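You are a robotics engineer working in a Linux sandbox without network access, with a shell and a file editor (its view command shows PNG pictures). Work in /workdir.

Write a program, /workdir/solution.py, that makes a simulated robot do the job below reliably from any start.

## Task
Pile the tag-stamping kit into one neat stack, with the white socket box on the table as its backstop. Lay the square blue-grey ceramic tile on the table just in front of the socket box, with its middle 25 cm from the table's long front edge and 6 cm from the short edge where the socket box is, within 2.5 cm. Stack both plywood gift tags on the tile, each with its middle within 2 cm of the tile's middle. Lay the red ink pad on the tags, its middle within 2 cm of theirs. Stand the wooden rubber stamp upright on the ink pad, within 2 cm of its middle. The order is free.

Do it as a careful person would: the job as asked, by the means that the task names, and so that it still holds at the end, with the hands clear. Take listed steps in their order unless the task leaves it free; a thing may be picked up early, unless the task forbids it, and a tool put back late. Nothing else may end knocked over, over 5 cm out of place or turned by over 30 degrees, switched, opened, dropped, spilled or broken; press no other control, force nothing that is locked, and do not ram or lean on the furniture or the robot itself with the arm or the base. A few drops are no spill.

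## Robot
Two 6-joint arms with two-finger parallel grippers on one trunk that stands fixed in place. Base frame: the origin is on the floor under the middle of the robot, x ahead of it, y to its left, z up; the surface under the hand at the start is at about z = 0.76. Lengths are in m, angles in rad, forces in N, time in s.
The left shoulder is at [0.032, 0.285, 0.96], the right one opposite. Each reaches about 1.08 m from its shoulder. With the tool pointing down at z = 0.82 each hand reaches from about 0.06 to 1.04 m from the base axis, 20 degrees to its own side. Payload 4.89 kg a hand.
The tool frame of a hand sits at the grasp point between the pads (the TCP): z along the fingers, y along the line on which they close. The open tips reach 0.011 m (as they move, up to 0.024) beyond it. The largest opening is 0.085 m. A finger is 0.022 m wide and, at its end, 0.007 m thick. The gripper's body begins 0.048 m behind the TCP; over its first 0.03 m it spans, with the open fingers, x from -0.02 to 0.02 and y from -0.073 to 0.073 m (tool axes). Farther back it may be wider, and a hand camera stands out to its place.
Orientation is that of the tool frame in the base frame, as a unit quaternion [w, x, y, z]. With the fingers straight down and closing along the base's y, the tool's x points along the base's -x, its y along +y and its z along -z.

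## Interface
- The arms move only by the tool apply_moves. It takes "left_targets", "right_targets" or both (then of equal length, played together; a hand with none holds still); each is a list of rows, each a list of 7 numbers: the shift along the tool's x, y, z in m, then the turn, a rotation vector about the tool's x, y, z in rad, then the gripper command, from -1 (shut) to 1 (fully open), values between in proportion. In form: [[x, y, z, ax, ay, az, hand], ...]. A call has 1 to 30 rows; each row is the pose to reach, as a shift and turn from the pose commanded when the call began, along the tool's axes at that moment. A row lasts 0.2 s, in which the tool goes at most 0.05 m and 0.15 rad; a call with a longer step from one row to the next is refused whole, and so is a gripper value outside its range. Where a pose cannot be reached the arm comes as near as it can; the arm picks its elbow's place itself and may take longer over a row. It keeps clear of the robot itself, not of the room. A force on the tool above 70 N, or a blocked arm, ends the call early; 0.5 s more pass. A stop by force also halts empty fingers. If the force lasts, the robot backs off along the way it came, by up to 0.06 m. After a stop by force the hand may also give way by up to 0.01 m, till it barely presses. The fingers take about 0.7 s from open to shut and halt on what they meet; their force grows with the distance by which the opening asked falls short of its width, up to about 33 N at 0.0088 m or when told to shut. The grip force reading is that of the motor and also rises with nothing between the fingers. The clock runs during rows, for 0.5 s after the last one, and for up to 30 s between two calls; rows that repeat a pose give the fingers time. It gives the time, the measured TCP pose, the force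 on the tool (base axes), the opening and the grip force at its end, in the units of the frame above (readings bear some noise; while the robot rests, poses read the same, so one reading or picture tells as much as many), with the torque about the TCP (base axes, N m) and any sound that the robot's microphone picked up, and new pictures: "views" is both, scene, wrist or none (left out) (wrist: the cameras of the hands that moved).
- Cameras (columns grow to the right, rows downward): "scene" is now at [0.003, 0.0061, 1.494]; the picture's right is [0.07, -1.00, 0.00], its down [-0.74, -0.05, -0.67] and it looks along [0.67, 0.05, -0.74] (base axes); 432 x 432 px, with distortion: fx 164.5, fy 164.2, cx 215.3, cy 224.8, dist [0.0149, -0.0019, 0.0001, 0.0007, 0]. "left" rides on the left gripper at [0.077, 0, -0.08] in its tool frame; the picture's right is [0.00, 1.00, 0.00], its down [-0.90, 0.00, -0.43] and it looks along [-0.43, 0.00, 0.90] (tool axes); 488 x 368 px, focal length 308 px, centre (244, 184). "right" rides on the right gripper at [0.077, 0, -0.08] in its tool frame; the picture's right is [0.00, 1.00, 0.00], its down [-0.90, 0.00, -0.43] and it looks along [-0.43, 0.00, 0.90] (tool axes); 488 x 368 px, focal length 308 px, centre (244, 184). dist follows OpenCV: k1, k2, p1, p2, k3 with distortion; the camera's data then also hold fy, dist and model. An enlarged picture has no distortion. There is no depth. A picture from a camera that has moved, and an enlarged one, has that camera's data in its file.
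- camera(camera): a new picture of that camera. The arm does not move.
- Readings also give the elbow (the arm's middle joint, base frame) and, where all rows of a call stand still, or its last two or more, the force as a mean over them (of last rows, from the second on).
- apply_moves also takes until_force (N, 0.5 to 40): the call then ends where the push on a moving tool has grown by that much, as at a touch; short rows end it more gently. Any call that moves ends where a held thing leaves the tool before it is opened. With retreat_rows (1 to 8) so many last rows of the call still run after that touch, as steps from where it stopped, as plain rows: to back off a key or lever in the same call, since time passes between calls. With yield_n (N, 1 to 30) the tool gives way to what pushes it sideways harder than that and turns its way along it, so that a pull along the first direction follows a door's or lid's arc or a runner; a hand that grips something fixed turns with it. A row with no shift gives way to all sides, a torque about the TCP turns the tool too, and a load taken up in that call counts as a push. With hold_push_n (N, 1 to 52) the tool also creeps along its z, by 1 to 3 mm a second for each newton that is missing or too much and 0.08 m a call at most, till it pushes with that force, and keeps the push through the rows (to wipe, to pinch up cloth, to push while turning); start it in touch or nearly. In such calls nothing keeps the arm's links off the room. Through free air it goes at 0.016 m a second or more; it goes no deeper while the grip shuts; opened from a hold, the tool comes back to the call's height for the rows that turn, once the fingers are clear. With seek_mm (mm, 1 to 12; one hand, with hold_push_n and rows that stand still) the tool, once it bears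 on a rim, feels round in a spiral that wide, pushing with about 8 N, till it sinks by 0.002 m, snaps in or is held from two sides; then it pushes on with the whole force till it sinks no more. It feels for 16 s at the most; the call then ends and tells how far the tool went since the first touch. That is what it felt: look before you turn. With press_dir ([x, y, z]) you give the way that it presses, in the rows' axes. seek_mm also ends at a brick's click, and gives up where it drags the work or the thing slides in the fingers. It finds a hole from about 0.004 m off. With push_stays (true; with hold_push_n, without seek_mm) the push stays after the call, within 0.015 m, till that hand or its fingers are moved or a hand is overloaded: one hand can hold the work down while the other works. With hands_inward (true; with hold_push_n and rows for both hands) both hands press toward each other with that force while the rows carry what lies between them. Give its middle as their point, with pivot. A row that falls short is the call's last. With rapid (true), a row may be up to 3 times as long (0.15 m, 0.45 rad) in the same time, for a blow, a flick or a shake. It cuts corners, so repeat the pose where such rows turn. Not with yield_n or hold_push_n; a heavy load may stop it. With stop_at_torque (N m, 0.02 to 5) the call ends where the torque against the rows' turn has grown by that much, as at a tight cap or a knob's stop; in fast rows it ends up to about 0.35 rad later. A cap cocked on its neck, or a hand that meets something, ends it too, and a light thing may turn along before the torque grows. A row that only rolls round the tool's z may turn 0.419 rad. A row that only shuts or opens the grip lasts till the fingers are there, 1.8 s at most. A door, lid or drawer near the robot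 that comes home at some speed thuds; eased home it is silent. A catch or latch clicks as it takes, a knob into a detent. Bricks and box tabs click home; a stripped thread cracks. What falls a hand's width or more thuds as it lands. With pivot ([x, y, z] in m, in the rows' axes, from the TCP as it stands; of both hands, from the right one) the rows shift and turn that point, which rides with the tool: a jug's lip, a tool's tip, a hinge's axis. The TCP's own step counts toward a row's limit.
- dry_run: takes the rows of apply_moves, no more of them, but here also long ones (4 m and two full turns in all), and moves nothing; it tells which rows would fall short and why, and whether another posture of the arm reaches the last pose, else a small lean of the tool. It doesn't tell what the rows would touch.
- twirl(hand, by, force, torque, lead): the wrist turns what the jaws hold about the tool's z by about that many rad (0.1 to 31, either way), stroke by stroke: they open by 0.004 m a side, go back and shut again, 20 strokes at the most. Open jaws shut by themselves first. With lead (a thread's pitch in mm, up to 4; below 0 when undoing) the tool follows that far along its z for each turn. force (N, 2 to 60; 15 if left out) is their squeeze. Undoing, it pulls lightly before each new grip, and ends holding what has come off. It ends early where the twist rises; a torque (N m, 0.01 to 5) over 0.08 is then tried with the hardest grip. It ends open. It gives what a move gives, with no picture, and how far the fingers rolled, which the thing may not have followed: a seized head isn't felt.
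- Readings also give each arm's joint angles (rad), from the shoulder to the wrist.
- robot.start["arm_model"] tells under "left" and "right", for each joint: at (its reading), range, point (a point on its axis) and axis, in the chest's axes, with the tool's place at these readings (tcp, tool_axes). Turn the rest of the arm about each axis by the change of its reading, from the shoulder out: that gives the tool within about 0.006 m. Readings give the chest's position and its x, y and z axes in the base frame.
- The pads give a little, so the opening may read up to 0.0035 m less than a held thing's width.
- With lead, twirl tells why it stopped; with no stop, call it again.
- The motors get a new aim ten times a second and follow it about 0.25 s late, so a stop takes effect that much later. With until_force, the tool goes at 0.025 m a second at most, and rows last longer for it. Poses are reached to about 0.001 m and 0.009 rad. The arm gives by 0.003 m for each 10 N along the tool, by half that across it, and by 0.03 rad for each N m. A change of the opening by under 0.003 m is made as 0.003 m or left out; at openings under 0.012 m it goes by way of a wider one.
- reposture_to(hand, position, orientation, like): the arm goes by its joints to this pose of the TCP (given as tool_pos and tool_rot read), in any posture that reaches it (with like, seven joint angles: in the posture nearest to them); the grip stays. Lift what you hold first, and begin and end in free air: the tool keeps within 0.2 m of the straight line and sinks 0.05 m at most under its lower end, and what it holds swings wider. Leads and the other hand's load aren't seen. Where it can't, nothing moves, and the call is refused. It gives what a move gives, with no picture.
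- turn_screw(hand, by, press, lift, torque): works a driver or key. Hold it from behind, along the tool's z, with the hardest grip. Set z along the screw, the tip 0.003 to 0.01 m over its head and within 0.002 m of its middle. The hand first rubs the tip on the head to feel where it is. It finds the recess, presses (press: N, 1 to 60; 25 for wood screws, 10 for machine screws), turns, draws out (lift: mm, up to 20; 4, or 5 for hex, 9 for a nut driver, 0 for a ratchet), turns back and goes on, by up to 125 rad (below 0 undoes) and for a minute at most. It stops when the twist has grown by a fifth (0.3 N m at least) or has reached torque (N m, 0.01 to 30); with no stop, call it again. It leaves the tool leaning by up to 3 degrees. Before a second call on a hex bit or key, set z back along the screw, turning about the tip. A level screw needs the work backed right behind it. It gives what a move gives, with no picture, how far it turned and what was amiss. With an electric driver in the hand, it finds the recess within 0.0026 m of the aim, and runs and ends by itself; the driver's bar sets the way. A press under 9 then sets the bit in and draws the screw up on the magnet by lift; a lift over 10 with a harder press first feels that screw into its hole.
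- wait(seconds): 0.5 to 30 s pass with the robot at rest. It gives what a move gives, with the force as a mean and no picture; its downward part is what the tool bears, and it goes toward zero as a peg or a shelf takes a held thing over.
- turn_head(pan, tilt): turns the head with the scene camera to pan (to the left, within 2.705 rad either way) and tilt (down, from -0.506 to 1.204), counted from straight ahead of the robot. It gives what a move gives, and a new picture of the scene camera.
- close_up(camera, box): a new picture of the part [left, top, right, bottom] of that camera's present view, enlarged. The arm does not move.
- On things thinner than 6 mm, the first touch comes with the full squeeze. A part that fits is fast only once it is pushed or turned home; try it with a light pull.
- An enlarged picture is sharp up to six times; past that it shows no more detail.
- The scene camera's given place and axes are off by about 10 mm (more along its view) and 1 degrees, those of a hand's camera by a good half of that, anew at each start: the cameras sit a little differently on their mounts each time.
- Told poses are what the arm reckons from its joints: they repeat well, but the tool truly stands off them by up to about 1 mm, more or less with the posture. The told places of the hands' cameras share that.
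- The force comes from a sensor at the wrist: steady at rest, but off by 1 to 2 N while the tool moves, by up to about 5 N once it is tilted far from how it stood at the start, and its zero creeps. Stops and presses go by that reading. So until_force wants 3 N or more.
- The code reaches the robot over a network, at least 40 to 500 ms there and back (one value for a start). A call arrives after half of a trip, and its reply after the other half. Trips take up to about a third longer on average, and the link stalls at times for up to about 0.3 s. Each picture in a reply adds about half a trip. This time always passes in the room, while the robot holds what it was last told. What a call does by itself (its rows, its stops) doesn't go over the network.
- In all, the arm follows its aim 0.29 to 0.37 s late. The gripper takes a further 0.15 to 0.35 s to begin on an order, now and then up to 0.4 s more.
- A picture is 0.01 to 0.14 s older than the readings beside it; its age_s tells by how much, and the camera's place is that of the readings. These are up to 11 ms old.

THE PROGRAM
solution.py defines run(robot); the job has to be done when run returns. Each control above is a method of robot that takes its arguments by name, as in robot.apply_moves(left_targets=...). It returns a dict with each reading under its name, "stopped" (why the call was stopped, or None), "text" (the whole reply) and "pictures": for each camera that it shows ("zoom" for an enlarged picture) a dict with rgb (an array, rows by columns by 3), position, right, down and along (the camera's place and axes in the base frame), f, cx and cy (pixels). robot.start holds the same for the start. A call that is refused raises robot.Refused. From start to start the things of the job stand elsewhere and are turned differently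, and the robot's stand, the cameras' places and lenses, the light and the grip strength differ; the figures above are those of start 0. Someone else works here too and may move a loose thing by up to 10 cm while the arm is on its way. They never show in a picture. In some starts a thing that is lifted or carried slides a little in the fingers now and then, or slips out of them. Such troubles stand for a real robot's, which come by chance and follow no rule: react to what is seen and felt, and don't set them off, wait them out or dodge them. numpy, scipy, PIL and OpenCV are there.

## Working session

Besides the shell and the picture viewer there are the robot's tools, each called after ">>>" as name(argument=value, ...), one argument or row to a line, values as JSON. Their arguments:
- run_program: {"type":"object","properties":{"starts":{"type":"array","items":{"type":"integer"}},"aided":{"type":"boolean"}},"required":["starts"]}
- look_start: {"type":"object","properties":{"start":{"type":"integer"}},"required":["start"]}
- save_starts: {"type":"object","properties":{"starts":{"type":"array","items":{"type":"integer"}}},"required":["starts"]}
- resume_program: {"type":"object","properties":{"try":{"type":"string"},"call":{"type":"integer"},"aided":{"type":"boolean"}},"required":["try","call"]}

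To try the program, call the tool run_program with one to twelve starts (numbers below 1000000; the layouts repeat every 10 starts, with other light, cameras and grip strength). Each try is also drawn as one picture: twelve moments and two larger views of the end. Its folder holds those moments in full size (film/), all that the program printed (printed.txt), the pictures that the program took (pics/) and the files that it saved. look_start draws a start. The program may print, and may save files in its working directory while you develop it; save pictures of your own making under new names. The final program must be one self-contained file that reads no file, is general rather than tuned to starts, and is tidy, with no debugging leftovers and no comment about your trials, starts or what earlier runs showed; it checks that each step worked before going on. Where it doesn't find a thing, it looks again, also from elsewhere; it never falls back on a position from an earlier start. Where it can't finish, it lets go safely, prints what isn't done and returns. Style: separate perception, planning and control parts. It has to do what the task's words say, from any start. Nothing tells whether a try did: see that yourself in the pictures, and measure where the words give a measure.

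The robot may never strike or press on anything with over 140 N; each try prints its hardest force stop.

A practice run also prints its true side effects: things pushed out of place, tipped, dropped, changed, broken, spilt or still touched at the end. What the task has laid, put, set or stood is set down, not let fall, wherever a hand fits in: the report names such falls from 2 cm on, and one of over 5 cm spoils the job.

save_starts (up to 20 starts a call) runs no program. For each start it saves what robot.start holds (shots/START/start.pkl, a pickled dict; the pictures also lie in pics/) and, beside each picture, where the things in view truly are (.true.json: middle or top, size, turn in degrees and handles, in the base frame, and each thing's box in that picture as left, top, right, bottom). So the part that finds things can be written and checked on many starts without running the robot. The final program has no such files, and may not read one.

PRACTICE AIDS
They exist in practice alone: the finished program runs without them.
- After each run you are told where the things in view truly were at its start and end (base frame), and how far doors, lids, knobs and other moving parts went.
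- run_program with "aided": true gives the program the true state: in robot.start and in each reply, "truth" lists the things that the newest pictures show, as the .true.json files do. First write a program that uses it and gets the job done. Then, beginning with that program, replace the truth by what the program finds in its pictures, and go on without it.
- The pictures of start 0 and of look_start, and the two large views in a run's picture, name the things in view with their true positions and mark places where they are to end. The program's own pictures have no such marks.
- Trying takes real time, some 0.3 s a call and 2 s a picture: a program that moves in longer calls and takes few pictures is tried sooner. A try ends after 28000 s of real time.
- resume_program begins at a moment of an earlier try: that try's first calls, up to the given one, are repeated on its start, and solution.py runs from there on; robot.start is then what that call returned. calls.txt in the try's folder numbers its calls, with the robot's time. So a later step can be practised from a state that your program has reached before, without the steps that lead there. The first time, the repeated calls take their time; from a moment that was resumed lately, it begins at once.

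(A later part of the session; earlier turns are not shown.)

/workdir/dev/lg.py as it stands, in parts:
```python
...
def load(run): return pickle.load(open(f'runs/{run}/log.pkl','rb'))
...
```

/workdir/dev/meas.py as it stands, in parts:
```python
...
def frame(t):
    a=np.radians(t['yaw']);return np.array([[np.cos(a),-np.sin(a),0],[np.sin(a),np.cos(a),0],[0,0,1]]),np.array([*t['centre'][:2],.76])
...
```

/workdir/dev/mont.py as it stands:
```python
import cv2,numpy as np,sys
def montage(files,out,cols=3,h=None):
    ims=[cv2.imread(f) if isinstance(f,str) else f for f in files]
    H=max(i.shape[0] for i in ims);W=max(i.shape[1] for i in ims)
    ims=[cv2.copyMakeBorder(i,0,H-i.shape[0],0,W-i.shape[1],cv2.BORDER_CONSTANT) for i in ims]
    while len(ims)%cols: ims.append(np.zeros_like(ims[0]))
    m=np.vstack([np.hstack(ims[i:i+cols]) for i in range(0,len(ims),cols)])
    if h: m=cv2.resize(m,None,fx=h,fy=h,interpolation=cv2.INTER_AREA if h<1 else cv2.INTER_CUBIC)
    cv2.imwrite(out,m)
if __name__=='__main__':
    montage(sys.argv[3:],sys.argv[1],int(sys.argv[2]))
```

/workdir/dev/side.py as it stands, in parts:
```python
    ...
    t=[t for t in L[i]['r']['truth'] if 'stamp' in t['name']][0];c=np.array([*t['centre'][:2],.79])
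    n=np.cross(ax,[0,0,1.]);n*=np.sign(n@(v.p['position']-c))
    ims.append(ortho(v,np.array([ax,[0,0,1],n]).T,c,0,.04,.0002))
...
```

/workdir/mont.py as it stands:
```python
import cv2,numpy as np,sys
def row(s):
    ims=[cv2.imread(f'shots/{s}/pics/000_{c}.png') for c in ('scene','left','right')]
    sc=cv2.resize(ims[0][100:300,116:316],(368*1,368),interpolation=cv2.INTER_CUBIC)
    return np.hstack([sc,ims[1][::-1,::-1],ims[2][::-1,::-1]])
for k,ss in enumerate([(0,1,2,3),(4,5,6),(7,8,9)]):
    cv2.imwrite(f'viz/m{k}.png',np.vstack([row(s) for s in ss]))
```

View /workdir/viz/a.png

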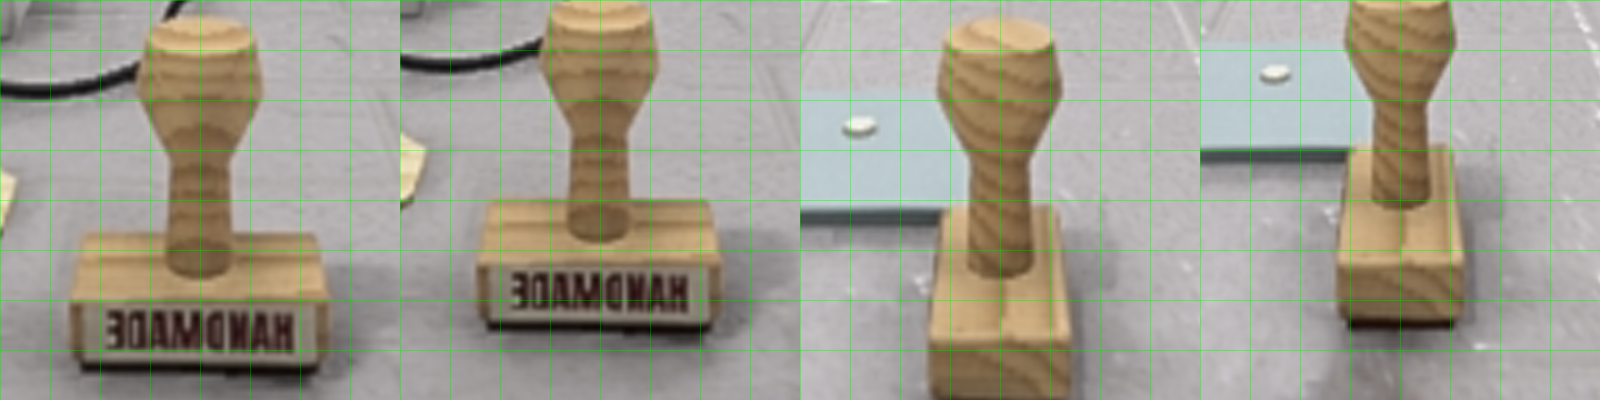

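```bash
mkdir -p /workdir/src; cd /workdir
cat > src/a_common.py <<'E'
"""Pile the tag-stamping kit into one stack in front of the socket box.

Perception keeps a model of the table, the kit and the clutter.  Planning
picks the next move from that model.  Control carries moves out by touch.
The job looks, plans and acts in turn until the model shows the whole stack.

A thing's pose is a 4 x 4 matrix with its origin in the middle of its foot.
A tool pose is [x, y, z, heading, lean]: the fingers close across the
heading, and a positive lean tips them forward along it.
"""
import itertools
from dataclasses import dataclass, replace
from functools import lru_cache

import cv2
import numpy as np
from scipy import ndimage
from scipy.optimize import least_squares
from scipy.spatial.transform import Rotation

# ======================================================================
# Shared geometry: the task, the kit and the robot
# ======================================================================

GOAL = np.array([0.06, 0.25])  # from the short edge and from the front edge
WORK_AREA = np.array([0.80, 0.50])  # the part of the table that is mapped
NOMINAL_TABLE_HEIGHT = 0.76
UP = np.array([0.0, 0.0, 1.0])


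def wrap(angle, period=2 * np.pi):
    return (angle + period / 2) % period - period / 2


def direction(angle):
    return np.array([np.cos(angle), np.sin(angle), 0.0])


def bearing(vector):
    return float(np.arctan2(vector[1], vector[0]))


def rigid(position=(0, 0, 0), turn=(0, 0, 0)):
    """The transform with this shift and rotation vector."""
    pose = np.eye(4)
    pose[:3, :3] = cv2.Rodrigues(np.array(turn, float))[0]
    pose[:3, 3] = position
    return pose


def transform(pose, points):
    return points @ pose[:3, :3].T + pose[:3, 3]


def moved(pose, shift=(0, 0, 0), yaw=0.0):
    """The pose shifted, and turned about the vertical through its origin."""
    result = rigid(turn=yaw * UP) @ pose
    result[:3, 3] = pose[:3, 3] + shift
    return result


def prism(polygon, bottom, top):
    return np.array([(x, y, z) for z in (bottom, top) for x, y in polygon])


def slab(length, width, bottom, top):
    signs = np.array([(1, 1), (1, -1), (-1, -1), (-1, 1)])
    return prism(signs * (length / 2, width / 2), bottom, top)


def lathed(*rings):
    """The vertices of a round body with these (radius, height) rings."""
    angles = np.linspace(0, 2 * np.pi, 16, endpoint=False)
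    return np.array([radius * direction(angle) + height * UP
                     for radius, height in rings for angle in angles])


@dataclass(frozen=True, eq=False)
class Kind:
    name: str
    size: tuple  # length, width, height
    colour: str  # the colour map in which it shows
    shown: tuple  # the convex parts that have this colour
    solid: tuple  # the convex parts that take up room
    period: float  # the turn after which it can be gripped the same way
    tip_rise: float  # how far above its foot the fingertips hold it
    max_lean: float
    max_offset: float  # of the grip from its middle


TILE_BODY = slab(0.075, 0.075, 0, 0.006)
TAG_BODY = prism([(0.045, 0.025), (0.045, -0.025), (-0.033, -0.025),
                  (-0.045, -0.013), (-0.045, 0.013), (-0.033, 0.025)], 0, 0.003)
PAD_FELT = slab(0.077, 0.046, 0.012, 0.014)
STAMP_HANDLE = (lathed((0.0065, 0.017), (0.006, 0.041)),
                lathed((0.006, 0.040), (0.0125, 0.053), (0.0105, 0.064)))

TILE = Kind("tile", (0.075, 0.075, 0.006), "blue", (TILE_BODY,), (TILE_BODY,),
            np.pi / 2, 0.0005, np.radians(30), 0.02)
TAG = Kind("gift tag", (0.09, 0.05, 0.003), "wood", (TAG_BODY,), (TAG_BODY,),
           np.pi, 0.0, np.radians(20), 0.02)
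PAD = Kind("ink pad", (0.09, 0.06, 0.015), "red", (PAD_FELT,),
           (slab(0.09, 0.06, 0, 0.015),), np.pi, 0.0015, np.radians(50), 0.03)
STAMP = Kind("stamp", (0.05, 0.026, 0.065), "wood",
             (slab(0.05, 0.026, 0.005, 0.0175),) + STAMP_HANDLE,
             (slab(0.05, 0.026, 0, 0.0175),) + STAMP_HANDLE,
             np.pi, 0.002, np.radians(50), 0.01)
LAYERS = (TILE, TAG, TAG, PAD, STAMP)


@dataclass(eq=False)
class Thing:
    kind: Kind
    pose: np.ndarray
    lost: bool = False  # its pose is only where it was last known to be

    @property
    def vertices(self):
        return transform(self.pose, np.vstack(self.kind.solid))

    @property
    def middle(self):
        return transform(self.pose, self.kind.size[2] / 2 * UP)

    @property
    def yaw(self):
        return bearing(self.pose[:, 0])

    @property
    def upright(self):
        return self.pose[2, 2] > 0.7

    @property
    def bottom(self):
        return self.vertices[:, 2].min()

    @property
    def top(self):
        return self.vertices[:, 2].max()

    @property
    def footprint(self):
        return cv2.convexHull(self.vertices[:, :2].astype(np.float32))

    def distance(self, other):
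        return float(np.linalg.norm((self.middle - other.middle)[:2]))

    def overlap(self, other):
        """The share of its footprint that it has in common with another."""
        area, _ = cv2.intersectConvexConvex(self.footprint * 1000, other.footprint * 1000)
        return area / cv2.contourArea(self.footprint * 1000)

    def lies_on(self, other):
        return self.bottom > other.bottom + 0.001 and self.overlap(other) > 0.02


@dataclass
class Table:
    """The table top, from the corner of the front edge and the short edge."""
    corner: np.ndarray
    along: np.ndarray
    inward: np.ndarray

    @property
    def height(self):
        return self.corner[2]

    @property
    def axes(self):
        return np.array([self.along, self.inward, UP])

    def point(self, along, inward, height=0.0):
        return self.corner + np.array([along, inward, height]) @ self.axes

    def coordinates(self, points):
        return (points - self.corner) @ self.axes.T

    def holds(self, points, border=0.0):
        flat = self.coordinates(points)[..., :2]
        return np.all((flat > border) & (flat < WORK_AREA - border), axis=-1)


MAX_OPENING = 0.085
FINGER_WIDTH = 0.022
CAMERA_IN_TOOL = np.array([0.077, 0.0, -0.08])


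def tip_reach(opening):
    """How far the fingertips stand beyond the TCP at this opening."""
    return float(np.interp(opening, [0.025, 0.035, 0.05, 0.06, 0.075, 0.085],
                           [0.024, 0.023, 0.0209, 0.0189, 0.0145, 0.011]))


def hand_boxes(opening):
    """The hand as (low corner, high corner) boxes in the tool frame."""
    half, tip = opening / 2, tip_reach(opening)
    finger = [((-0.011, half, tip - 0.038), (0.011, half + 0.007, tip)),
              ((-0.011, half, tip - 0.045), (0.011, half + 0.014, tip - 0.004)),
              ((-0.02, half, -0.06), (0.02, half + 0.032, tip - 0.04))]
    mirrored = [((x0, -y1, z0), (x1, -y0, z1)) for (x0, y0, z0), (x1, y1, z1) in finger]
    body = [((-0.02, -0.073, -0.1), (0.02, 0.073, -0.048)),
            ((-0.04, -0.04, -0.2), (0.04, 0.04, -0.07)),
            ((-0.058, -0.02, -0.125), (-0.03, 0.02, -0.068)),
            ((0.06, -0.016, -0.12), (0.105, 0.016, -0.074))]
    return finger + mirrored + body


def tool_axes(poses):
    """The rotation matrix of one tool pose, or of each of several."""
    heading, lean = poses[..., 3], poses[..., 4]
    ch, sh, cl, sl = np.cos(heading), np.sin(heading), np.cos(lean), np.sin(lean)
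    rows = [[-ch * cl, -sh, ch * sl], [-sh * cl, ch, sh * sl], [-sl, 0 * sl, -cl]]
    return np.moveaxis(np.array(rows), (0, 1), (-2, -1))


def tool_matrix(pose):
    matrix = rigid(pose[:3])
    matrix[:3, :3] = tool_axes(pose)
    return matrix


def shifted(pose, shift):
    return pose + np.r_[shift, 0, 0]


E
cat > src/b_vision.py <<'E'
# ======================================================================
# Perception: what one picture shows
# ======================================================================

def ramp(values, low, high):
    return np.clip((values - low) / (high - low), 0, 1).astype(np.float32)


def sample(image, pixels, outside=0.0):
    """Image values at an N x M array of pixel positions."""
    return cv2.remap(image.astype(np.float32, copy=False), pixels.astype(np.float32), None,
                     cv2.INTER_LINEAR, borderValue=outside)


def widen(mask, pixels):
    disc = cv2.getStructuringElement(cv2.MORPH_ELLIPSE, (2 * pixels + 1,) * 2)
    return cv2.dilate(mask.astype(np.uint8), disc) > 0


@dataclass(eq=False)
class Camera:
    mount: np.ndarray  # the true camera frame in the told one
    cast: np.ndarray = None  # the table's colour ratios in this camera


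class View:
    """A picture with its geometry, and its colours relative to the table's.

    The colours are log(red / green), log(blue / green) and log(green).
    """

    def __init__(self, picture, camera, table=None, hand=None):
        self.camera = camera
        self.told = rigid(picture["position"])
        self.told[:3, :3] = np.array([picture[axis] for axis in ("right", "down", "along")]).T
        self.focal = picture["f"]
        self.centre = np.array([picture["cx"], picture["cy"]]) - 0.5
        rgb = cv2.GaussianBlur(picture["rgb"].astype(np.float32), (0, 0), 0.7)
        self.shape = rgb.shape[:2]
        self.fingers = self._hand_mask(*hand) if hand else np.zeros(self.shape, bool)
        self.on_table = np.ones(self.shape, bool)
        if table:
            pixels = np.dstack(np.meshgrid(*map(np.arange, self.shape[::-1])))
            self.on_table = table.holds(self.onto_plane(pixels, table.height))
        red, green, blue = cv2.split(np.log(rgb + 4))
        colours = np.dstack([red - green, blue - green, green])
        colours -= self._table_colour(colours, remember=table is not None)
        self._make_maps(*cv2.split(colours), saturated=rgb.max(axis=2) > 245)

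    def _hand_mask(self, tool, opening):
        mask = np.zeros(self.shape, np.uint8)
        for low, high in hand_boxes(opening)[:6]:
            corners = transform(tool, np.array(list(itertools.product(*zip(low, high)))))
            cv2.fillConvexPoly(mask, cv2.convexHull(self.project(corners).astype(np.int32)), 1)
        return widen(mask, 3)

    def _table_colour(self, colours, remember):
        chosen = colours[self.on_table & ~self.fingers]
        if len(chosen) < 2000:
            chosen = colours[~self.fingers]
        if self.camera.cast is None:
            colour = np.median(chosen, axis=0)
            self.camera.cast = colour[:2] if remember else None
            return colour
        alike = np.abs(chosen[:, :2] - self.camera.cast).max(axis=1) < 0.06
        if alike.sum() < 2000:
            return np.r_[self.camera.cast, np.percentile(chosen[:, 2], 75)].astype(np.float32)
        return np.median(chosen[alike], axis=0)

    def _make_maps(self, red, blue, light, saturated):
        wood = ramp(-blue, 0.03, 0.19) * ramp(blue, -0.75, -0.6) * ramp(red, -0.12, -0.06)
        orange = ramp(red - 0.1 * light, 0.11, 0.16)
        self.maps = {
            "blue": ramp(-red, 0.0, 0.11) * ramp(red, -0.3, -0.22)
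            * ramp(-np.abs(blue - 0.01), -0.14, -0.08) * ramp(light, -0.9, -0.6),
            "wood": wood * ramp(light, -1.9, -1.5),
            "red": ramp(red, 0.08, 0.45) * ramp(blue, -0.22, -0.12),
            "rim": ramp(-blue, 0.0, 0.35),
            "off table": ramp(-blue, 0.0, 0.12),
        }
        self.cues = {TILE: self.maps["blue"], TAG: self.maps["wood"] * (1 - orange),
                     PAD: self.maps["red"], STAMP: self.maps["wood"] * orange}
        dark = light < -0.9
        covered = dark | (self.maps["wood"] > 0.7) | (self.maps["red"] > 0.5)
        self.blind = {TILE: self.fingers | covered | saturated | (light > 0.3),
                      TAG: self.fingers | dark, PAD: self.fingers, STAMP: self.fingers}
        self.foreign = (light < -0.55) | (np.hypot(red, blue) > 0.22)

    @property
    def pose(self):
        return self.told @ self.camera.mount

    def project(self, points):
        pose = self.pose
        local = (points - pose[:3, 3]) @ pose[:3, :3]
        return self.focal * local[..., :2] / np.maximum(local[..., 2:], 0.01) + self.centre

    def onto_plane(self, pixels, height):
        pose = self.pose
        rays = (pixels - self.centre) / self.focal @ pose[:3, :2].T + pose[:3, 2]
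        return pose[:3, 3] + rays * (height - pose[2, 3]) / np.minimum(rays[..., 2:], -0.01)

    def scale(self, point):
        """Pixels per metre at this point."""
        pose = self.pose
        return self.focal / max((point - pose[:3, 3]) @ pose[:3, 2], 0.05)

    def hulls(self, pose, parts):
        return [cv2.convexHull(self.project(transform(pose, part)).astype(np.float32))
                for part in parts]

    def silhouette(self, things, solid=True):
        mask = np.zeros(self.shape, np.uint8)
        for thing in things:
            for hull in self.hulls(thing.pose, thing.kind.solid if solid else thing.kind.shown):
                cv2.fillConvexPoly(mask, np.round(hull).astype(np.int32), 1)
        return mask > 0


@dataclass
class Edges:
    """Points of a model's outline, and the pixels at which they show."""
    view: View
    points: np.ndarray
    normals: np.ndarray
    pixels: np.ndarray
    visible: float  # the share of the outline that nothing hides
    found: float  # the share of that at which an edge shows

    def errors(self, pose):
        shown = self.view.project(transform(pose, self.points))
        return np.sum((shown - self.pixels) * self.normals, axis=1)


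def outline(view, thing):
    """Points on a thing's outline (in its own frame) and their outward normals."""
    hulls = view.hulls(thing.pose, thing.kind.shown)
    points, normals = [], []
    for index, part in enumerate(thing.kind.shown):
        shown = view.project(transform(thing.pose, part))
        ring = cv2.convexHull(shown.astype(np.float32), returnPoints=False).ravel()
        others = hulls[:index] + hulls[index + 1:]
        for first, second in zip(ring, np.roll(ring, -1)):
            run = shown[second] - shown[first]
            count = max(1, round(np.linalg.norm(part[second] - part[first]) / 0.004))
            for share in (np.arange(count) + 0.5) / count:
                pixel = tuple(shown[first] + share * run)
                if all(cv2.pointPolygonTest(hull, pixel, False) < 0 for hull in others):
                    points.append(part[first] + share * (part[second] - part[first]))
                    normals.append((run[1], -run[0]))
    normals = np.array(normals)
    return np.array(points), normals / (np.linalg.norm(normals, axis=1, keepdims=True) + 1e-9)


def find_edges(view, pose, points, normals, colour, blind, reach):
    """Search along each normal, within reach pixels, for where a colour ends."""
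    expected = view.project(transform(pose, points))
    steps = np.arange(-np.ceil(reach) - 2, np.ceil(reach) + 2.1, 0.5)
    probes = expected[:, None] + steps[:, None] * normals[:, None]
    profile, hidden = sample(colour, probes), sample(blind, probes, 1.0) > 0.2
    hidden = ndimage.maximum_filter1d(hidden, 9, axis=1)[:, 4:-4]
    drop = np.where(hidden, 0, profile[:, :-8] - profile[:, 8:])
    steps = steps[4:-4]
    best = np.argmax(drop * (1 - 0.4 * np.abs(steps) / steps[-1]), axis=1)
    peak = drop[np.arange(len(best)), best]
    near = np.abs(steps - steps[best, None]) <= 2.5
    weights = np.maximum(drop - 0.6 * peak[:, None], 0) * near + 1e-9
    offsets = weights @ steps / weights.sum(axis=1)
    good, clear = peak > 0.35, ~hidden[:, len(steps) // 2]
    pixels = expected + offsets[:, None] * normals
    return Edges(view, points[good], normals[good], pixels[good],
                 clear.mean(), (good & clear).sum() / max(clear.sum(), 1))


def thing_edges(view, thing, blind, reach):
    return find_edges(view, thing.pose, *outline(view, thing),
                      view.maps[thing.kind.colour], blind, reach)


def align(view, thing, blind, vary, spread):
    """The thing with its outline fitted to the picture.

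    vary(pose, change) applies the free parameters; spread is how far each
    may be expected to be off.
    """
    scale, start = view.scale(thing.middle), thing.pose
    change = np.zeros(len(spread))
    for reach in (0.007, 0.004, 0.002, 0.0015):
        edges = thing_edges(view, thing, blind, max(reach * scale, 2))
        if len(edges.points) < 8:
            break
        change = least_squares(
            lambda x: np.r_[edges.errors(vary(start, x)), x / spread], change,
            x_scale=spread, loss="cauchy", f_scale=max(0.3 * reach * scale, 0.7), max_nfev=15).x
        thing = replace(thing, pose=vary(start, change))
    return thing


def align_resting(view, thing, blind):
    return align(view, thing, blind, lambda pose, x: moved(pose, (x[0], x[1], 0), x[2]),
                 np.array([0.01, 0.01, 0.2]))


def likeness(view, thing, blind):
    """How well the picture bears a thing out: 0 to 1, or None if it is hidden."""
    scale = view.scale(thing.middle)
    edges = thing_edges(view, thing, blind, max(0.0012 * scale, 1))
    inside = view.silhouette([thing], solid=False) & ~blind
    if edges.visible < 0.3 or inside.sum() < 30:
        return None
    return edges.found * float(np.mean(view.maps[thing.kind.colour][inside] > 0.4))


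def resting_poses(kind, height):
    """The ways in which a thing of this kind may rest on a level surface."""
    turn = 2 * np.pi if kind is TAG else kind.period
    poses = [rigid(height * UP, yaw * UP) for yaw in np.arange(0, turn - 0.01, np.pi / 18)]
    if kind is STAMP:
        fallen = rigid((0, kind.size[2] / 2, height + kind.size[1] / 2), (np.pi / 2, 0, 0))
        poses += [rigid(turn=yaw * UP) @ fallen for yaw in np.arange(0, 6.28, np.pi / 12)]
    return poses


def match_blob(view, kind, blob, blind, height):
    """The resting pose whose silhouette best covers a blob of the kind's colour."""
    rows, columns = np.nonzero(blob)
    level = height + kind.size[2] / 2
    anchor = view.onto_plane(np.array([columns.mean(), rows.mean()]), level)
    zoom = min(1.0, 600 / view.scale(anchor))
    pad = int(0.075 * view.scale(anchor) * zoom) + 4
    corner = np.array([columns.min(), rows.min()]) * zoom - pad - 3
    size = (np.array([np.ptp(columns), np.ptp(rows)]) * zoom).astype(int) + 2 * pad + 7
    evidence = np.where(blind, 0, 2 * view.cues[kind] - 1).astype(np.float32)
    evidence = cv2.warpAffine(evidence, np.c_[np.eye(2) * zoom, -corner], tuple(map(int, size)))
    best = (0.0, None)
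    for pose in resting_poses(kind, height):
        pose = moved(pose, (anchor[0], anchor[1], 0))
        stencil = np.zeros((2 * pad + 1, 2 * pad + 1), np.uint8)
        for hull in view.hulls(pose, kind.shown):
            hull = (hull - view.project(anchor)) * zoom + pad
            cv2.fillConvexPoly(stencil, np.round(hull * 8).astype(np.int32), 1, shift=3)
        stencil = (stencil - 1.5 * (widen(stencil, 2) > stencil)).astype(np.float32)
        _, score, _, place = cv2.minMaxLoc(cv2.matchTemplate(evidence, stencil, cv2.TM_CCORR))
        score /= np.abs(stencil).sum() + 1
        if score > best[0]:
            shift = view.onto_plane((corner + place + pad) / zoom, level) - anchor
            best = (score, Thing(kind, moved(pose, shift)))
    return best[1] if best[0] > 0.15 else None


def detect(view, kind, table, blind, settle=lambda thing: thing):
    """The things of one kind in a picture, as (likeness, thing), best first."""
    found = []
    for _ in range(LAYERS.count(kind)):
        cue = ((view.cues[kind] > 0.5) & ~blind).astype(np.uint8)
        cue = cv2.morphologyEx(cue, cv2.MORPH_OPEN, np.ones((3, 3), np.uint8))
        count, labels, stats, centres = cv2.connectedComponentsWithStats(cue)
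        options = []
        for label in 1 + np.argsort(-stats[1:count, cv2.CC_STAT_AREA]):
            place = view.onto_plane(centres[label], table.height + kind.size[2] / 2)
            area = stats[label, cv2.CC_STAT_AREA] / view.scale(place) ** 2
            share = area / (kind.size[0] * kind.size[1])
            if not (0.08 < share < 5 and table.holds(place)) or len(options) > 3:
                continue
            thing = match_blob(view, kind, labels == label, blind, table.height)
            if thing is None or not table.holds(thing.middle):
                continue
            variants = [settle(thing)]
            if kind is TAG:
                variants.append(replace(variants[0], pose=moved(variants[0].pose, yaw=np.pi)))
            fits = [align_resting(view, align_resting(view, v, blind), blind) for v in variants]
            options.append(max(((likeness(view, fit, blind) or 0, fit) for fit in fits),
                               key=lambda option: option[0]))
        best = max(options, key=lambda option: option[0], default=(0, None))
        if best[0] < GOOD_LIKENESS:
            break
        found.append(best)
        blind = blind | widen(view.silhouette([best[1]]), 1)
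    return found


GOOD_LIKENESS = 0.5


def find_table(view, height):
    """The table corner within reach, from the two edges that meet there."""
    cell, count, side = 0.006, 400, 100
    grid = (np.dstack(np.meshgrid(np.arange(count), np.arange(count))) - count / 2) * cell
    best = (0.0, None)
    for yaw in np.radians(np.arange(0, 360, 1.5)):
        first, second = direction(yaw), direction(yaw + np.pi / 2)
        points = (0.8, 0, height) + grid @ np.array([first, second])
        off = sample(view.maps["off table"], view.project(points), np.nan)
        off = ndimage.shift(off, 0, order=0)
        steps = [np.nan_to_num(np.roll(off, 2, axis) - np.roll(off, -1, axis)) for axis in (0, 1)]
        runs = [cv2.blur(steps[0], (side, 1), anchor=(0, 0)),
                cv2.blur(steps[1], (1, side), anchor=(0, 0))]
        inside = cv2.blur(np.nan_to_num(off), (side, side), anchor=(0, 0))
        score = np.sqrt(np.maximum(runs[0], 0) * np.maximum(runs[1], 0)) - inside
        score[np.linalg.norm(points[..., :2], axis=2) > 1.1] = 0
        row, column = np.unravel_index(np.argmax(score), score.shape)
        if score[row, column] > best[0]:
            far = int(0.85 / cell)
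            first_is_long = (steps[0][row - 1:row + 3, column + far:].max(axis=0).sum()
                             > steps[1][row + far:, column - 1:column + 3].max(axis=1).sum())
            axes = (first, second) if first_is_long else (second, first)
            best = (score[row, column], Table(points[row, column], *axes))
    return best[1] if best[0] > 0.25 else None


def table_edges(view, table, reach):
    """Where the table's wooden rim meets its top, relative to the corner."""
    points, normals = [], []
    for run, inward, length in ((table.along, table.inward, 0.8), (table.inward, table.along, 0.3)):
        if (view.pose[:3, 3] - table.corner) @ inward < -0.05:
            line = np.arange(0.01, length, 0.01)[:, None] * run
            ends = view.project(table.corner + line[[0, len(line) // 3]])
            normal = (ends[1] - ends[0])[::-1] * (1, -1)
            normal *= np.sign(normal @ (ends[0] - view.project(table.corner + 0.02 * inward)))
            points += list(line)
            normals += [normal / np.linalg.norm(normal)] * len(line)
    if not points:
        return None
    return find_edges(view, rigid(table.corner), np.array(points), np.array(normals),
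                      1 - view.maps["rim"], view.fingers, reach * view.scale(table.corner))


def find_in_hand(view, thing, tool):
    """Where a held thing now is, after any slide or turn in the fingers."""
    blind = view.blind[thing.kind] if thing.kind is not TILE else view.fingers
    pivot = tool @ rigid((0, 0, 0.015))
    back = np.linalg.inv(pivot)

    def vary(pose, x):
        return pivot @ rigid(x[:3], x[3:]) @ back @ pose

    def contrast(change):
        guess = replace(thing, pose=vary(thing.pose, change))
        points, normals = outline(view, guess)
        probes = view.project(transform(guess.pose, points))[:, None] + normals[:, None] * [[-7], [7]]
        inner, outer = sample(view.maps[thing.kind.colour], probes).T
        seen = sample(blind, probes, 1.0).max(axis=1) < 0.5
        return np.sum((inner - outer)[seen]) / (seen.sum() + 10) - np.abs(change) @ [2, 2, 4, 0, 0.1, 0.1]

    change = np.zeros(6)
    choices = {0: np.arange(-0.03, 0.031, 0.003), 2: np.arange(0, 0.016, 0.003),
               4: np.arange(-0.5, 0.51, 0.1), 5: np.arange(-0.35, 0.36, 0.07)}
    for axis, values in list(choices.items()) * 2:
        change = max((np.where(np.arange(6) == axis, value, change) for value in values), key=contrast)
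    guess = replace(thing, pose=vary(thing.pose, change))
    fit = align(view, guess, blind, vary, np.array([0.01, 0.002, 0.002, 0.01, 0.05, 0.05]))
    return fit if (likeness(view, fit, blind) or 0) > 0.35 else None


E
cat > src/c_scene.py <<'E'
# ======================================================================
# Perception: the model of the scene
# ======================================================================

VOXEL = 0.004
VOXEL_LEVELS = 18


def adjust(table, sightings, rims, height_spread):
    """Fit camera mounts, things and table to the edges seen in all views.

    Cameras and things are changed in place; the new table is returned.
    """
    cameras = list({id(e.view.camera): e.view.camera for e in rims + [e for _, e in sightings]}.values())
    things = list({id(thing): thing for thing, _ in sightings}.values())
    poses = [thing.pose for thing in things]
    mounts = [np.r_[c.mount[:3, 3], cv2.Rodrigues(c.mount[:3, :3])[0].ravel()] for c in cameras]
    spread = np.r_[np.tile([0.007] * 3 + [0.014] * 3, len(cameras)),
                   np.tile([0.05, 0.05, 0.5], len(things) + 1), height_spread]
    split = 6 * len(cameras)

    def apply(x):
        for camera, mount in zip(cameras, x[:split].reshape(-1, 6)):
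            camera.mount = rigid(mount[:3], mount[3:])
        *changes, top = x[split:-1].reshape(-1, 3)
        for thing, pose, change in zip(things, poses, changes):
            thing.pose = moved(pose, (change[0], change[1], x[-1]), change[2])
        return rigid(table.corner + (top[0], top[1], x[-1]), top[2] * UP)

    def errors(x):
        top = apply(x)
        return np.concatenate([edges.errors(thing.pose) for thing, edges in sightings]
                              + [edges.errors(top) for edges in rims] + [x / spread])

    start = np.r_[np.concatenate(mounts), np.zeros(len(spread) - split)]
    top = apply(least_squares(errors, start, x_scale=spread, loss="soft_l1", f_scale=0.6,
                              max_nfev=25).x)
    return Table(top[:3, 3], top[:3, :3] @ table.along, top[:3, :3] @ table.inward)


class Scene:
    """What is known of the table, the kit and everything else on the table."""

    def __init__(self, table):
        self.table = table
        self.things = []
        self.clutter = None  # voxels over the work area, by along, inward and height

    # ---- the first survey

    def survey(self, views, overview):
        """Find the kit in several views, and learn how the cameras really sit."""
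        singles = self._group(views, (TILE, PAD, STAMP), 0.06)
        if singles:
            self.table = adjust(self.table, singles, [], 0.003)
        self.table = find_table(overview, self.table.height) or self.table
        sightings = self._group(views, (TILE, TAG, PAD, STAMP), 0.025)
        self.table = adjust(self.table, sightings, self._rims(views, 0.015), 0.003)
        self.things = list({id(thing): thing for thing, _ in sightings}.values())
        self.refine(views, self.table.height, 0.003)

    def refine(self, views, height, height_spread):
        """Fit everything anew to the survey's views, given the table's height."""
        rise = (height - self.table.height) * UP
        self.table = replace(self.table, corner=self.table.corner + rise)
        for thing in self.things:
            thing.pose = moved(thing.pose, rise)
        for reach in (0.006, 0.003):
            sightings = []
            for view, thing in itertools.product(views, self.things):
                blind = self._blind(view, thing)
                fit = align_resting(view, thing, blind)
                if (likeness(view, fit, blind) or 0) > GOOD_LIKENESS and fit.distance(thing) < 0.01:
                    sightings.append((thing, thing_edges(view, fit, blind, 2)))
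            self.table = adjust(self.table, sightings, self._rims(views, reach), height_spread)
        self._carve(views)

    def _group(self, views, kinds, radius):
        """Detect things in each view; keep those that the views agree on most."""
        sightings = []
        for kind in kinds:
            groups = []
            for view in views:
                for score, thing in detect(view, kind, self.table, view.blind[kind]):
                    group = min(groups, key=lambda g: g[0][1].distance(thing), default=None)
                    if group is None or group[0][1].distance(thing) > radius:
                        group = []
                        groups.append(group)
                    group.append((score, thing, view))
            groups.sort(key=lambda g: -sum(score for score, _, _ in g))
            for group in groups[:LAYERS.count(kind)]:
                first = max(group, key=lambda entry: entry[0] * entry[2].scale(entry[1].middle))[1]
                for _, thing, view in group:
                    turns = round(wrap(first.yaw - thing.yaw) / kind.period)
                    if thing.upright == first.upright and (thing.upright or turns == 0):
                        thing = replace(thing, pose=moved(thing.pose, yaw=turns * kind.period))
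                        sightings.append((first, thing_edges(view, thing, view.blind[kind], 2)))
        return sightings

    def _rims(self, views, reach):
        return [e for e in (table_edges(view, self.table, reach) for view in views) if e]

    def _carve(self, views):
        """Mark the room in which some view shows clutter and none shows the table."""
        shape = (*np.round(WORK_AREA / VOXEL).astype(int), VOXEL_LEVELS)
        cells = (np.moveaxis(np.indices(shape), 0, -1) + 0.5) * VOXEL
        points = (self.table.corner + cells @ self.table.axes).reshape(shape[0], -1, 3)
        free, taken = np.zeros(points.shape[:2], bool), np.zeros(points.shape[:2], int)
        for view in views:
            margin = max(1, round(0.003 * view.scale(self.table.point(*GOAL))))
            kit = widen(view.silhouette(self.things), margin)
            foreign = view.foreign & ~kit & ~view.fingers
            bare = ~widen(view.foreign | view.fingers, margin) & ~view.silhouette(
                [thing for thing in self.things if thing.kind is STAMP])
            pixels = view.project(points)
            free |= sample(bare, pixels) > 0.5
            taken += sample(widen(foreign, margin) & view.on_table, pixels) > 0.5
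        self.clutter = ((taken >= 2) & ~free).reshape(shape)

    # ---- keeping track

    def missing(self):
        """The kinds of the kit's things whose place is not known."""
        wanted = list(LAYERS)
        for thing in self.things:
            if not thing.lost:
                wanted.remove(thing.kind)
        return wanted

    def settled(self, thing, ignoring=None):
        """The thing lowered or raised onto whatever lies under its middle."""
        floor = self.table.height
        spot = tuple(thing.middle[:2])
        for other in self.things:
            if other is ignoring or other.lost or other.kind is STAMP:
                continue
            if cv2.pointPolygonTest(other.footprint, spot, False) > 0:
                if LAYERS.index(other.kind) <= LAYERS.index(thing.kind):
                    floor = max(floor, other.top)
        return replace(thing, pose=moved(thing.pose, (floor - thing.bottom) * UP))

    def update(self, view, held=None):
        """Bring the kit's poses up to date; return the things that the view shows."""
        placed = [t for t in self.things if t is not held and not t.lost]
        seen, gone = [], []
        for thing in sorted(placed, key=lambda t: -t.top):
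            if any(o.lies_on(thing) and thing.overlap(o) > 0.8 for o in seen):
                continue
            blind = self._blind(view, thing, [o for o in placed + [held] if o not in gone])
            fit = align_resting(view, thing, blind)
            score = likeness(view, fit, blind)
            if score is not None and score >= GOOD_LIKENESS:
                seen.append(thing)
                if view.scale(fit.middle) > 1000 or fit.distance(thing) > 0.006:
                    thing.pose = fit.pose
            elif score is not None:
                gone.append(thing)
        for kind in (STAMP, PAD, TAG, TILE):
            self._relocate(view, kind, seen, gone, held)
        return seen

    def _relocate(self, view, kind, seen, gone, held):
        """Give any thing that shows in a new place to one that has left its own."""
        mine = [t for t in self.things if t.kind is kind and t is not held]
        twin_on_twin = [t for t in mine if t in seen and any(t.lies_on(o) for o in mine)]
        candidates = [t for t in mine if t not in seen] + twin_on_twin
        unknown = LAYERS.count(kind) - sum(t.kind is kind for t in self.things)
        if not candidates and not unknown:
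            return
        explained = widen(view.silhouette(seen + ([held] if held else [])), 2)
        for _, found in detect(view, kind, self.table, view.blind[kind] | explained):
            options = [t for t in candidates if t.lost or t.distance(found) < 0.16]
            thing = min(options, default=None, key=lambda t: (
                not (t.lost or t in gone), -round(t.top, 3), t.distance(found)))
            if unknown and not (thing and thing.distance(found) < 0.02):
                thing, unknown = Thing(kind, found.pose), unknown - 1
                self.things.append(thing)
            elif thing is None:
                continue
            else:
                candidates.remove(thing)
            rested = self.settled(found, thing)
            ray = view.onto_plane(view.project(found.middle), rested.middle[2]) - rested.middle
            rested = replace(rested, pose=moved(rested.pose, ray))
            thing.pose = align_resting(view, rested, view.blind[kind] | explained).pose
            thing.lost = False
            if thing not in seen:
                seen.append(thing)

    def _blind(self, view, thing, others=None):
        """The pixels that tell nothing of a thing, since something hides it there."""
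        others = [o for o in (self.things if others is None else others)
                  if o and o is not thing and not o.lost and o.top > thing.top + 0.001]
        return view.blind[thing.kind] | widen(view.silhouette(others), 2)


E
cat > dev/build.py <<'E'
import glob,sys
def source(): return ''.join(open(f).read() for f in sorted(glob.glob('/workdir/src/*.py')))
def module():
    import types
    open('/tmp/sol_mod.py','w').write(source())
    import importlib.util
    spec=importlib.util.spec_from_file_location('sol_mod','/tmp/sol_mod.py');m=importlib.util.module_from_spec(spec);sys.modules['sol_mod']=m;spec.loader.exec_module(m);return m
if __name__=='__main__':
    s=source().rstrip()+'\n'
    for extra in sys.argv[1:]: s+='\n\n'+open(f'/workdir/dev/{extra}.py').read()
    open('/workdir/solution.py','w').write(s)
E
cat > dev/t_survey.py <<'E'
import sys,pickle,time,numpy as np,cv2
from build import module
from mont import montage
S=module()
from scipy.spatial.transform import Rotation
def mkview(e,cams,table):
    r=e['r'];(c,p),=r['pictures'].items()
    if c in('zoom','scene'): return S.View(p,cams['scene'],table)
    q=r[c+'_tool_rot'];T=S.rigid(r[c+'_tool_pos'],Rotation.from_quat(q[1:]+q[:1]).as_rotvec())
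    return S.View(p,cams[c],table,(T,r[c+'_width']))
def errs(things,T):
    out=[]
    nm={'tile':'drip tile','gift tag':'plywood gift tag','ink pad':'ink pad','stamp':'rubber stamp'}
    for t in things:
        c=[x for x in T if x['name']==nm[t.kind.name]]
        if not c: out.append(t.kind.name+' ?');continue
        x=min(c,key=lambda x:np.linalg.norm(x['centre']-t.middle))
        out.append('%s %s %.1f'%(t.kind.name,((t.middle-x['centre'])*1000).round(1),np.degrees(S.wrap(t.yaw-np.radians(x['yaw']),t.kind.period))))
    return ' | '.join(out)
def survey(run):
    L=pickle.load(open(f'runs/{run}/log.pkl','rb'))
    cams={c:S.Camera(np.eye(4)) for c in('scene','left','right')}
    t0=time.time();table=S.find_table(mkview(L[2],cams,None),.76)
    T=[t for e in L[:9] for t in e['r']['truth']];tb=[t for t in T if 'table' in t['name']][0]
    C=np.array(tb['top'])-np.array([.7+.385,.7-.385,0])*.70711
    print(run,'coarse',(table.corner-C).round(4),table.along.round(3),table.inward.round(3),round(time.time()-t0,1))
    views=[mkview(e,cams,table) for e in L[3:9]+[L[2]]]
    sc=S.Scene(table);sc.survey(views,views[-1]);print('  z',sc.table.height.round(4),errs(sc.things,T),round(time.time()-t0,1))
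    sc.refine(views,.76,.0003);print('  ',(sc.table.corner-C).round(4),round(np.degrees(S.bearing(sc.table.along)),2),errs(sc.things,T),round(time.time()-t0,1))
    return L,cams,sc,views
def draw(view,things,rgb):
    im=np.ascontiguousarray(rgb[...,::-1])
    for t in things:
        for h in view.hulls(t.pose,t.kind.shown): cv2.polylines(im,[np.round(h*8).astype('i4')],True,(0,255,0),1,cv2.LINE_AA,3)
    return im
if __name__=='__main__':
    ims=[]
    for run in sys.argv[1:]:
        L,cams,sc,views=survey(run)
        top=(sc.clutter*np.arange(1,19)).max(2)
        ims.append(cv2.resize(cv2.applyColorMap((top*14).astype('u1'),cv2.COLORMAP_TURBO).transpose(1,0,2)[::-1,::-1],None,fx=3,fy=3,interpolation=0))
    montage(ims,'viz/a.png',2)
E
python3 dev/t_survey.py 004_start0 004_start3 004_start5 004_start7
```

```text
004_start0 coarse [ 0.0053 -0.0027  0.    ] [0.707 0.707 0.   ] [ 0.707 -0.707  0.   ] 5.2Traceback (most recent call last):
  File "/workdir/dev/t_survey.py", line 39, in <module>
    L,cams,sc,views=survey(run)
                    ~~~~~~^^^^^
  File "/workdir/dev/t_survey.py", line 27, in survey
    views=[mkview(e,cams,table) for e in L[3:9]+[L[2]]]
           ~~~~~~^^^^^^^^^^^^^^
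  File "/workdir/dev/t_survey.py", line 9, in mkview
    q=r[c+'_tool_rot'];T=S.rigid(r[c+'_tool_pos'],Rotation.from_quat(q[1:]+q[:1]).as_rotvec())
      ~^^^^^^^^^^^^^^^
KeyError: 'right_tool_rot'
```

```bash
cd /workdir; ls src dev; python3 - <<'E'
s=open('dev/t_survey.py').read()
s=s.replace("""    q=r[c+'_tool_rot'];T=S.rigid(r[c+'_tool_pos'],Rotation.from_quat(q[1:]+q[:1]).as_rotvec())
    return S.View(p,cams[c],table,(T,r[c+'_width']))""","""    return S.View(p,cams[c],table,(tool_of(p),r.get(c+'_width',.085)))
def tool_of(p):
    M=np.array([p['right'],p['down'],p['along']]).T@np.array([[0,1,0],[-.9025,0,-.4307],[-.4307,0,.9025]])
    T=np.eye(4);T[:3,:3]=M;T[:3,3]=p['position']-M@[.077,0,-.08];return T""")
open('dev/t_survey.py','w').write(s)
E
python3 dev/t_survey.py 004_start0 004_start3 004_start5 004_start7
```

```text
dev:
build.py
chroma.py
col.py
cord.py
cord2.py
e1.py
e2.py
e3.py
exp_base.py
g.py
lg.py
meas.py
mont.py
reach0.py
side.py
t_survey.py

src:
a_common.py
b_vision.py
c_scene.py
004_start0 coarse [ 0.0053 -0.0027  0.    ] [0.707 0.707 0.   ] [ 0.707 -0.707  0.   ] 4.3
  z 0.7651 tile [-0.9  0.1  5.1] 0.1 | gift tag [-1.  -0.2  5.6] 0.2 | gift tag [-2.6 -1.1  5.6] 0.2 | ink pad [1.2 0.5 5.6] -0.2 | stamp [-1.1 -0.9  5.6] 0.1 17.0
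   [-0.0019  0.0005  0.0047] 45.01 tile [-0.9  0.1  4.7] 0.1 | gift tag [-1.  -0.2  5.2] 0.2 | gift tag [-2.5 -1.1  5.2] 0.2 | ink pad [1.1 0.5 5.2] -0.2 | stamp [-1.1 -0.9  5.2] 0.1 19.6
004_start3 coarse [-0.0233  0.0143  0.    ] [0.707 0.707 0.   ] [ 0.707 -0.707  0.   ] 5.3
  z 0.7621 tile [0.1 0.8 2.1] -0.3 | gift tag [-0.8 -0.1  2.6] 0.1 | gift tag [-0.9 -0.3  2.6] 0.1 | ink pad [-0.8 -0.6  2.6] 0.1 | stamp [-1.   0.   2.6] -1.6 18.8
   [-0.0018  0.0005  0.0017] 44.97 tile [0.2 0.8 1.7] -0.3 | gift tag [-0.7 -0.1  2.2] 0.1 | gift tag [-0.9 -0.3  2.2] 0.1 | ink pad [-0.7 -0.6  2.2] 0.1 | stamp [-1.   0.   2.2] -1.6 20.6
004_start5 coarse [0.0254 0.0026 0.    ] [0.707 0.707 0.   ] [ 0.707 -0.707  0.   ] 5.9
  z 0.7625 tile [-1.1  0.5  2.5] 0.3 | gift tag [-1.  -0.5  3. ] 0.5 | gift tag [-1.8 -0.2  3. ] 0.5 | ink pad [-1.   1.6  3. ] 0.2 | stamp [-0.   0.5  3. ] -1.2 21.0
   [-0.003  -0.0006  0.0022] 45.21 tile [-1.   0.5  2.2] 0.3 | gift tag [-0.9 -0.4  2.7] 0.5 | gift tag [-1.7 -0.2  2.7] 0.5 | ink pad [-1.   1.6  2.7] 0.2 | stamp [-0.   0.6  2.7] -1.2 23.7
004_start7 coarse [-0.0074  0.0038  0.    ] [0.707 0.707 0.   ] [ 0.707 -0.707  0.   ] 5.5
  z 0.7619 tile [ 2.2 -0.4  1.9] -0.2 | gift tag [ 1.3 -1.   2.4] 0.1 | gift tag [ 0.6 -0.1  2.4] -0.1 | ink pad [ 1.8 -0.5  2.4] 0.0 | stamp [1.4 0.  2.4] -0.0 17.3
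   [0.0005 0.0003 0.0015] 44.91 tile [ 2.3 -0.3  1.5] -0.2 | gift tag [ 1.4 -1.   2. ] 0.1 | gift tag [ 0.7 -0.1  2. ] -0.1 | ink pad [ 1.8 -0.6  2. ] 0.0 | stamp [1.5 0.  2. ] -0.1 18.8
```

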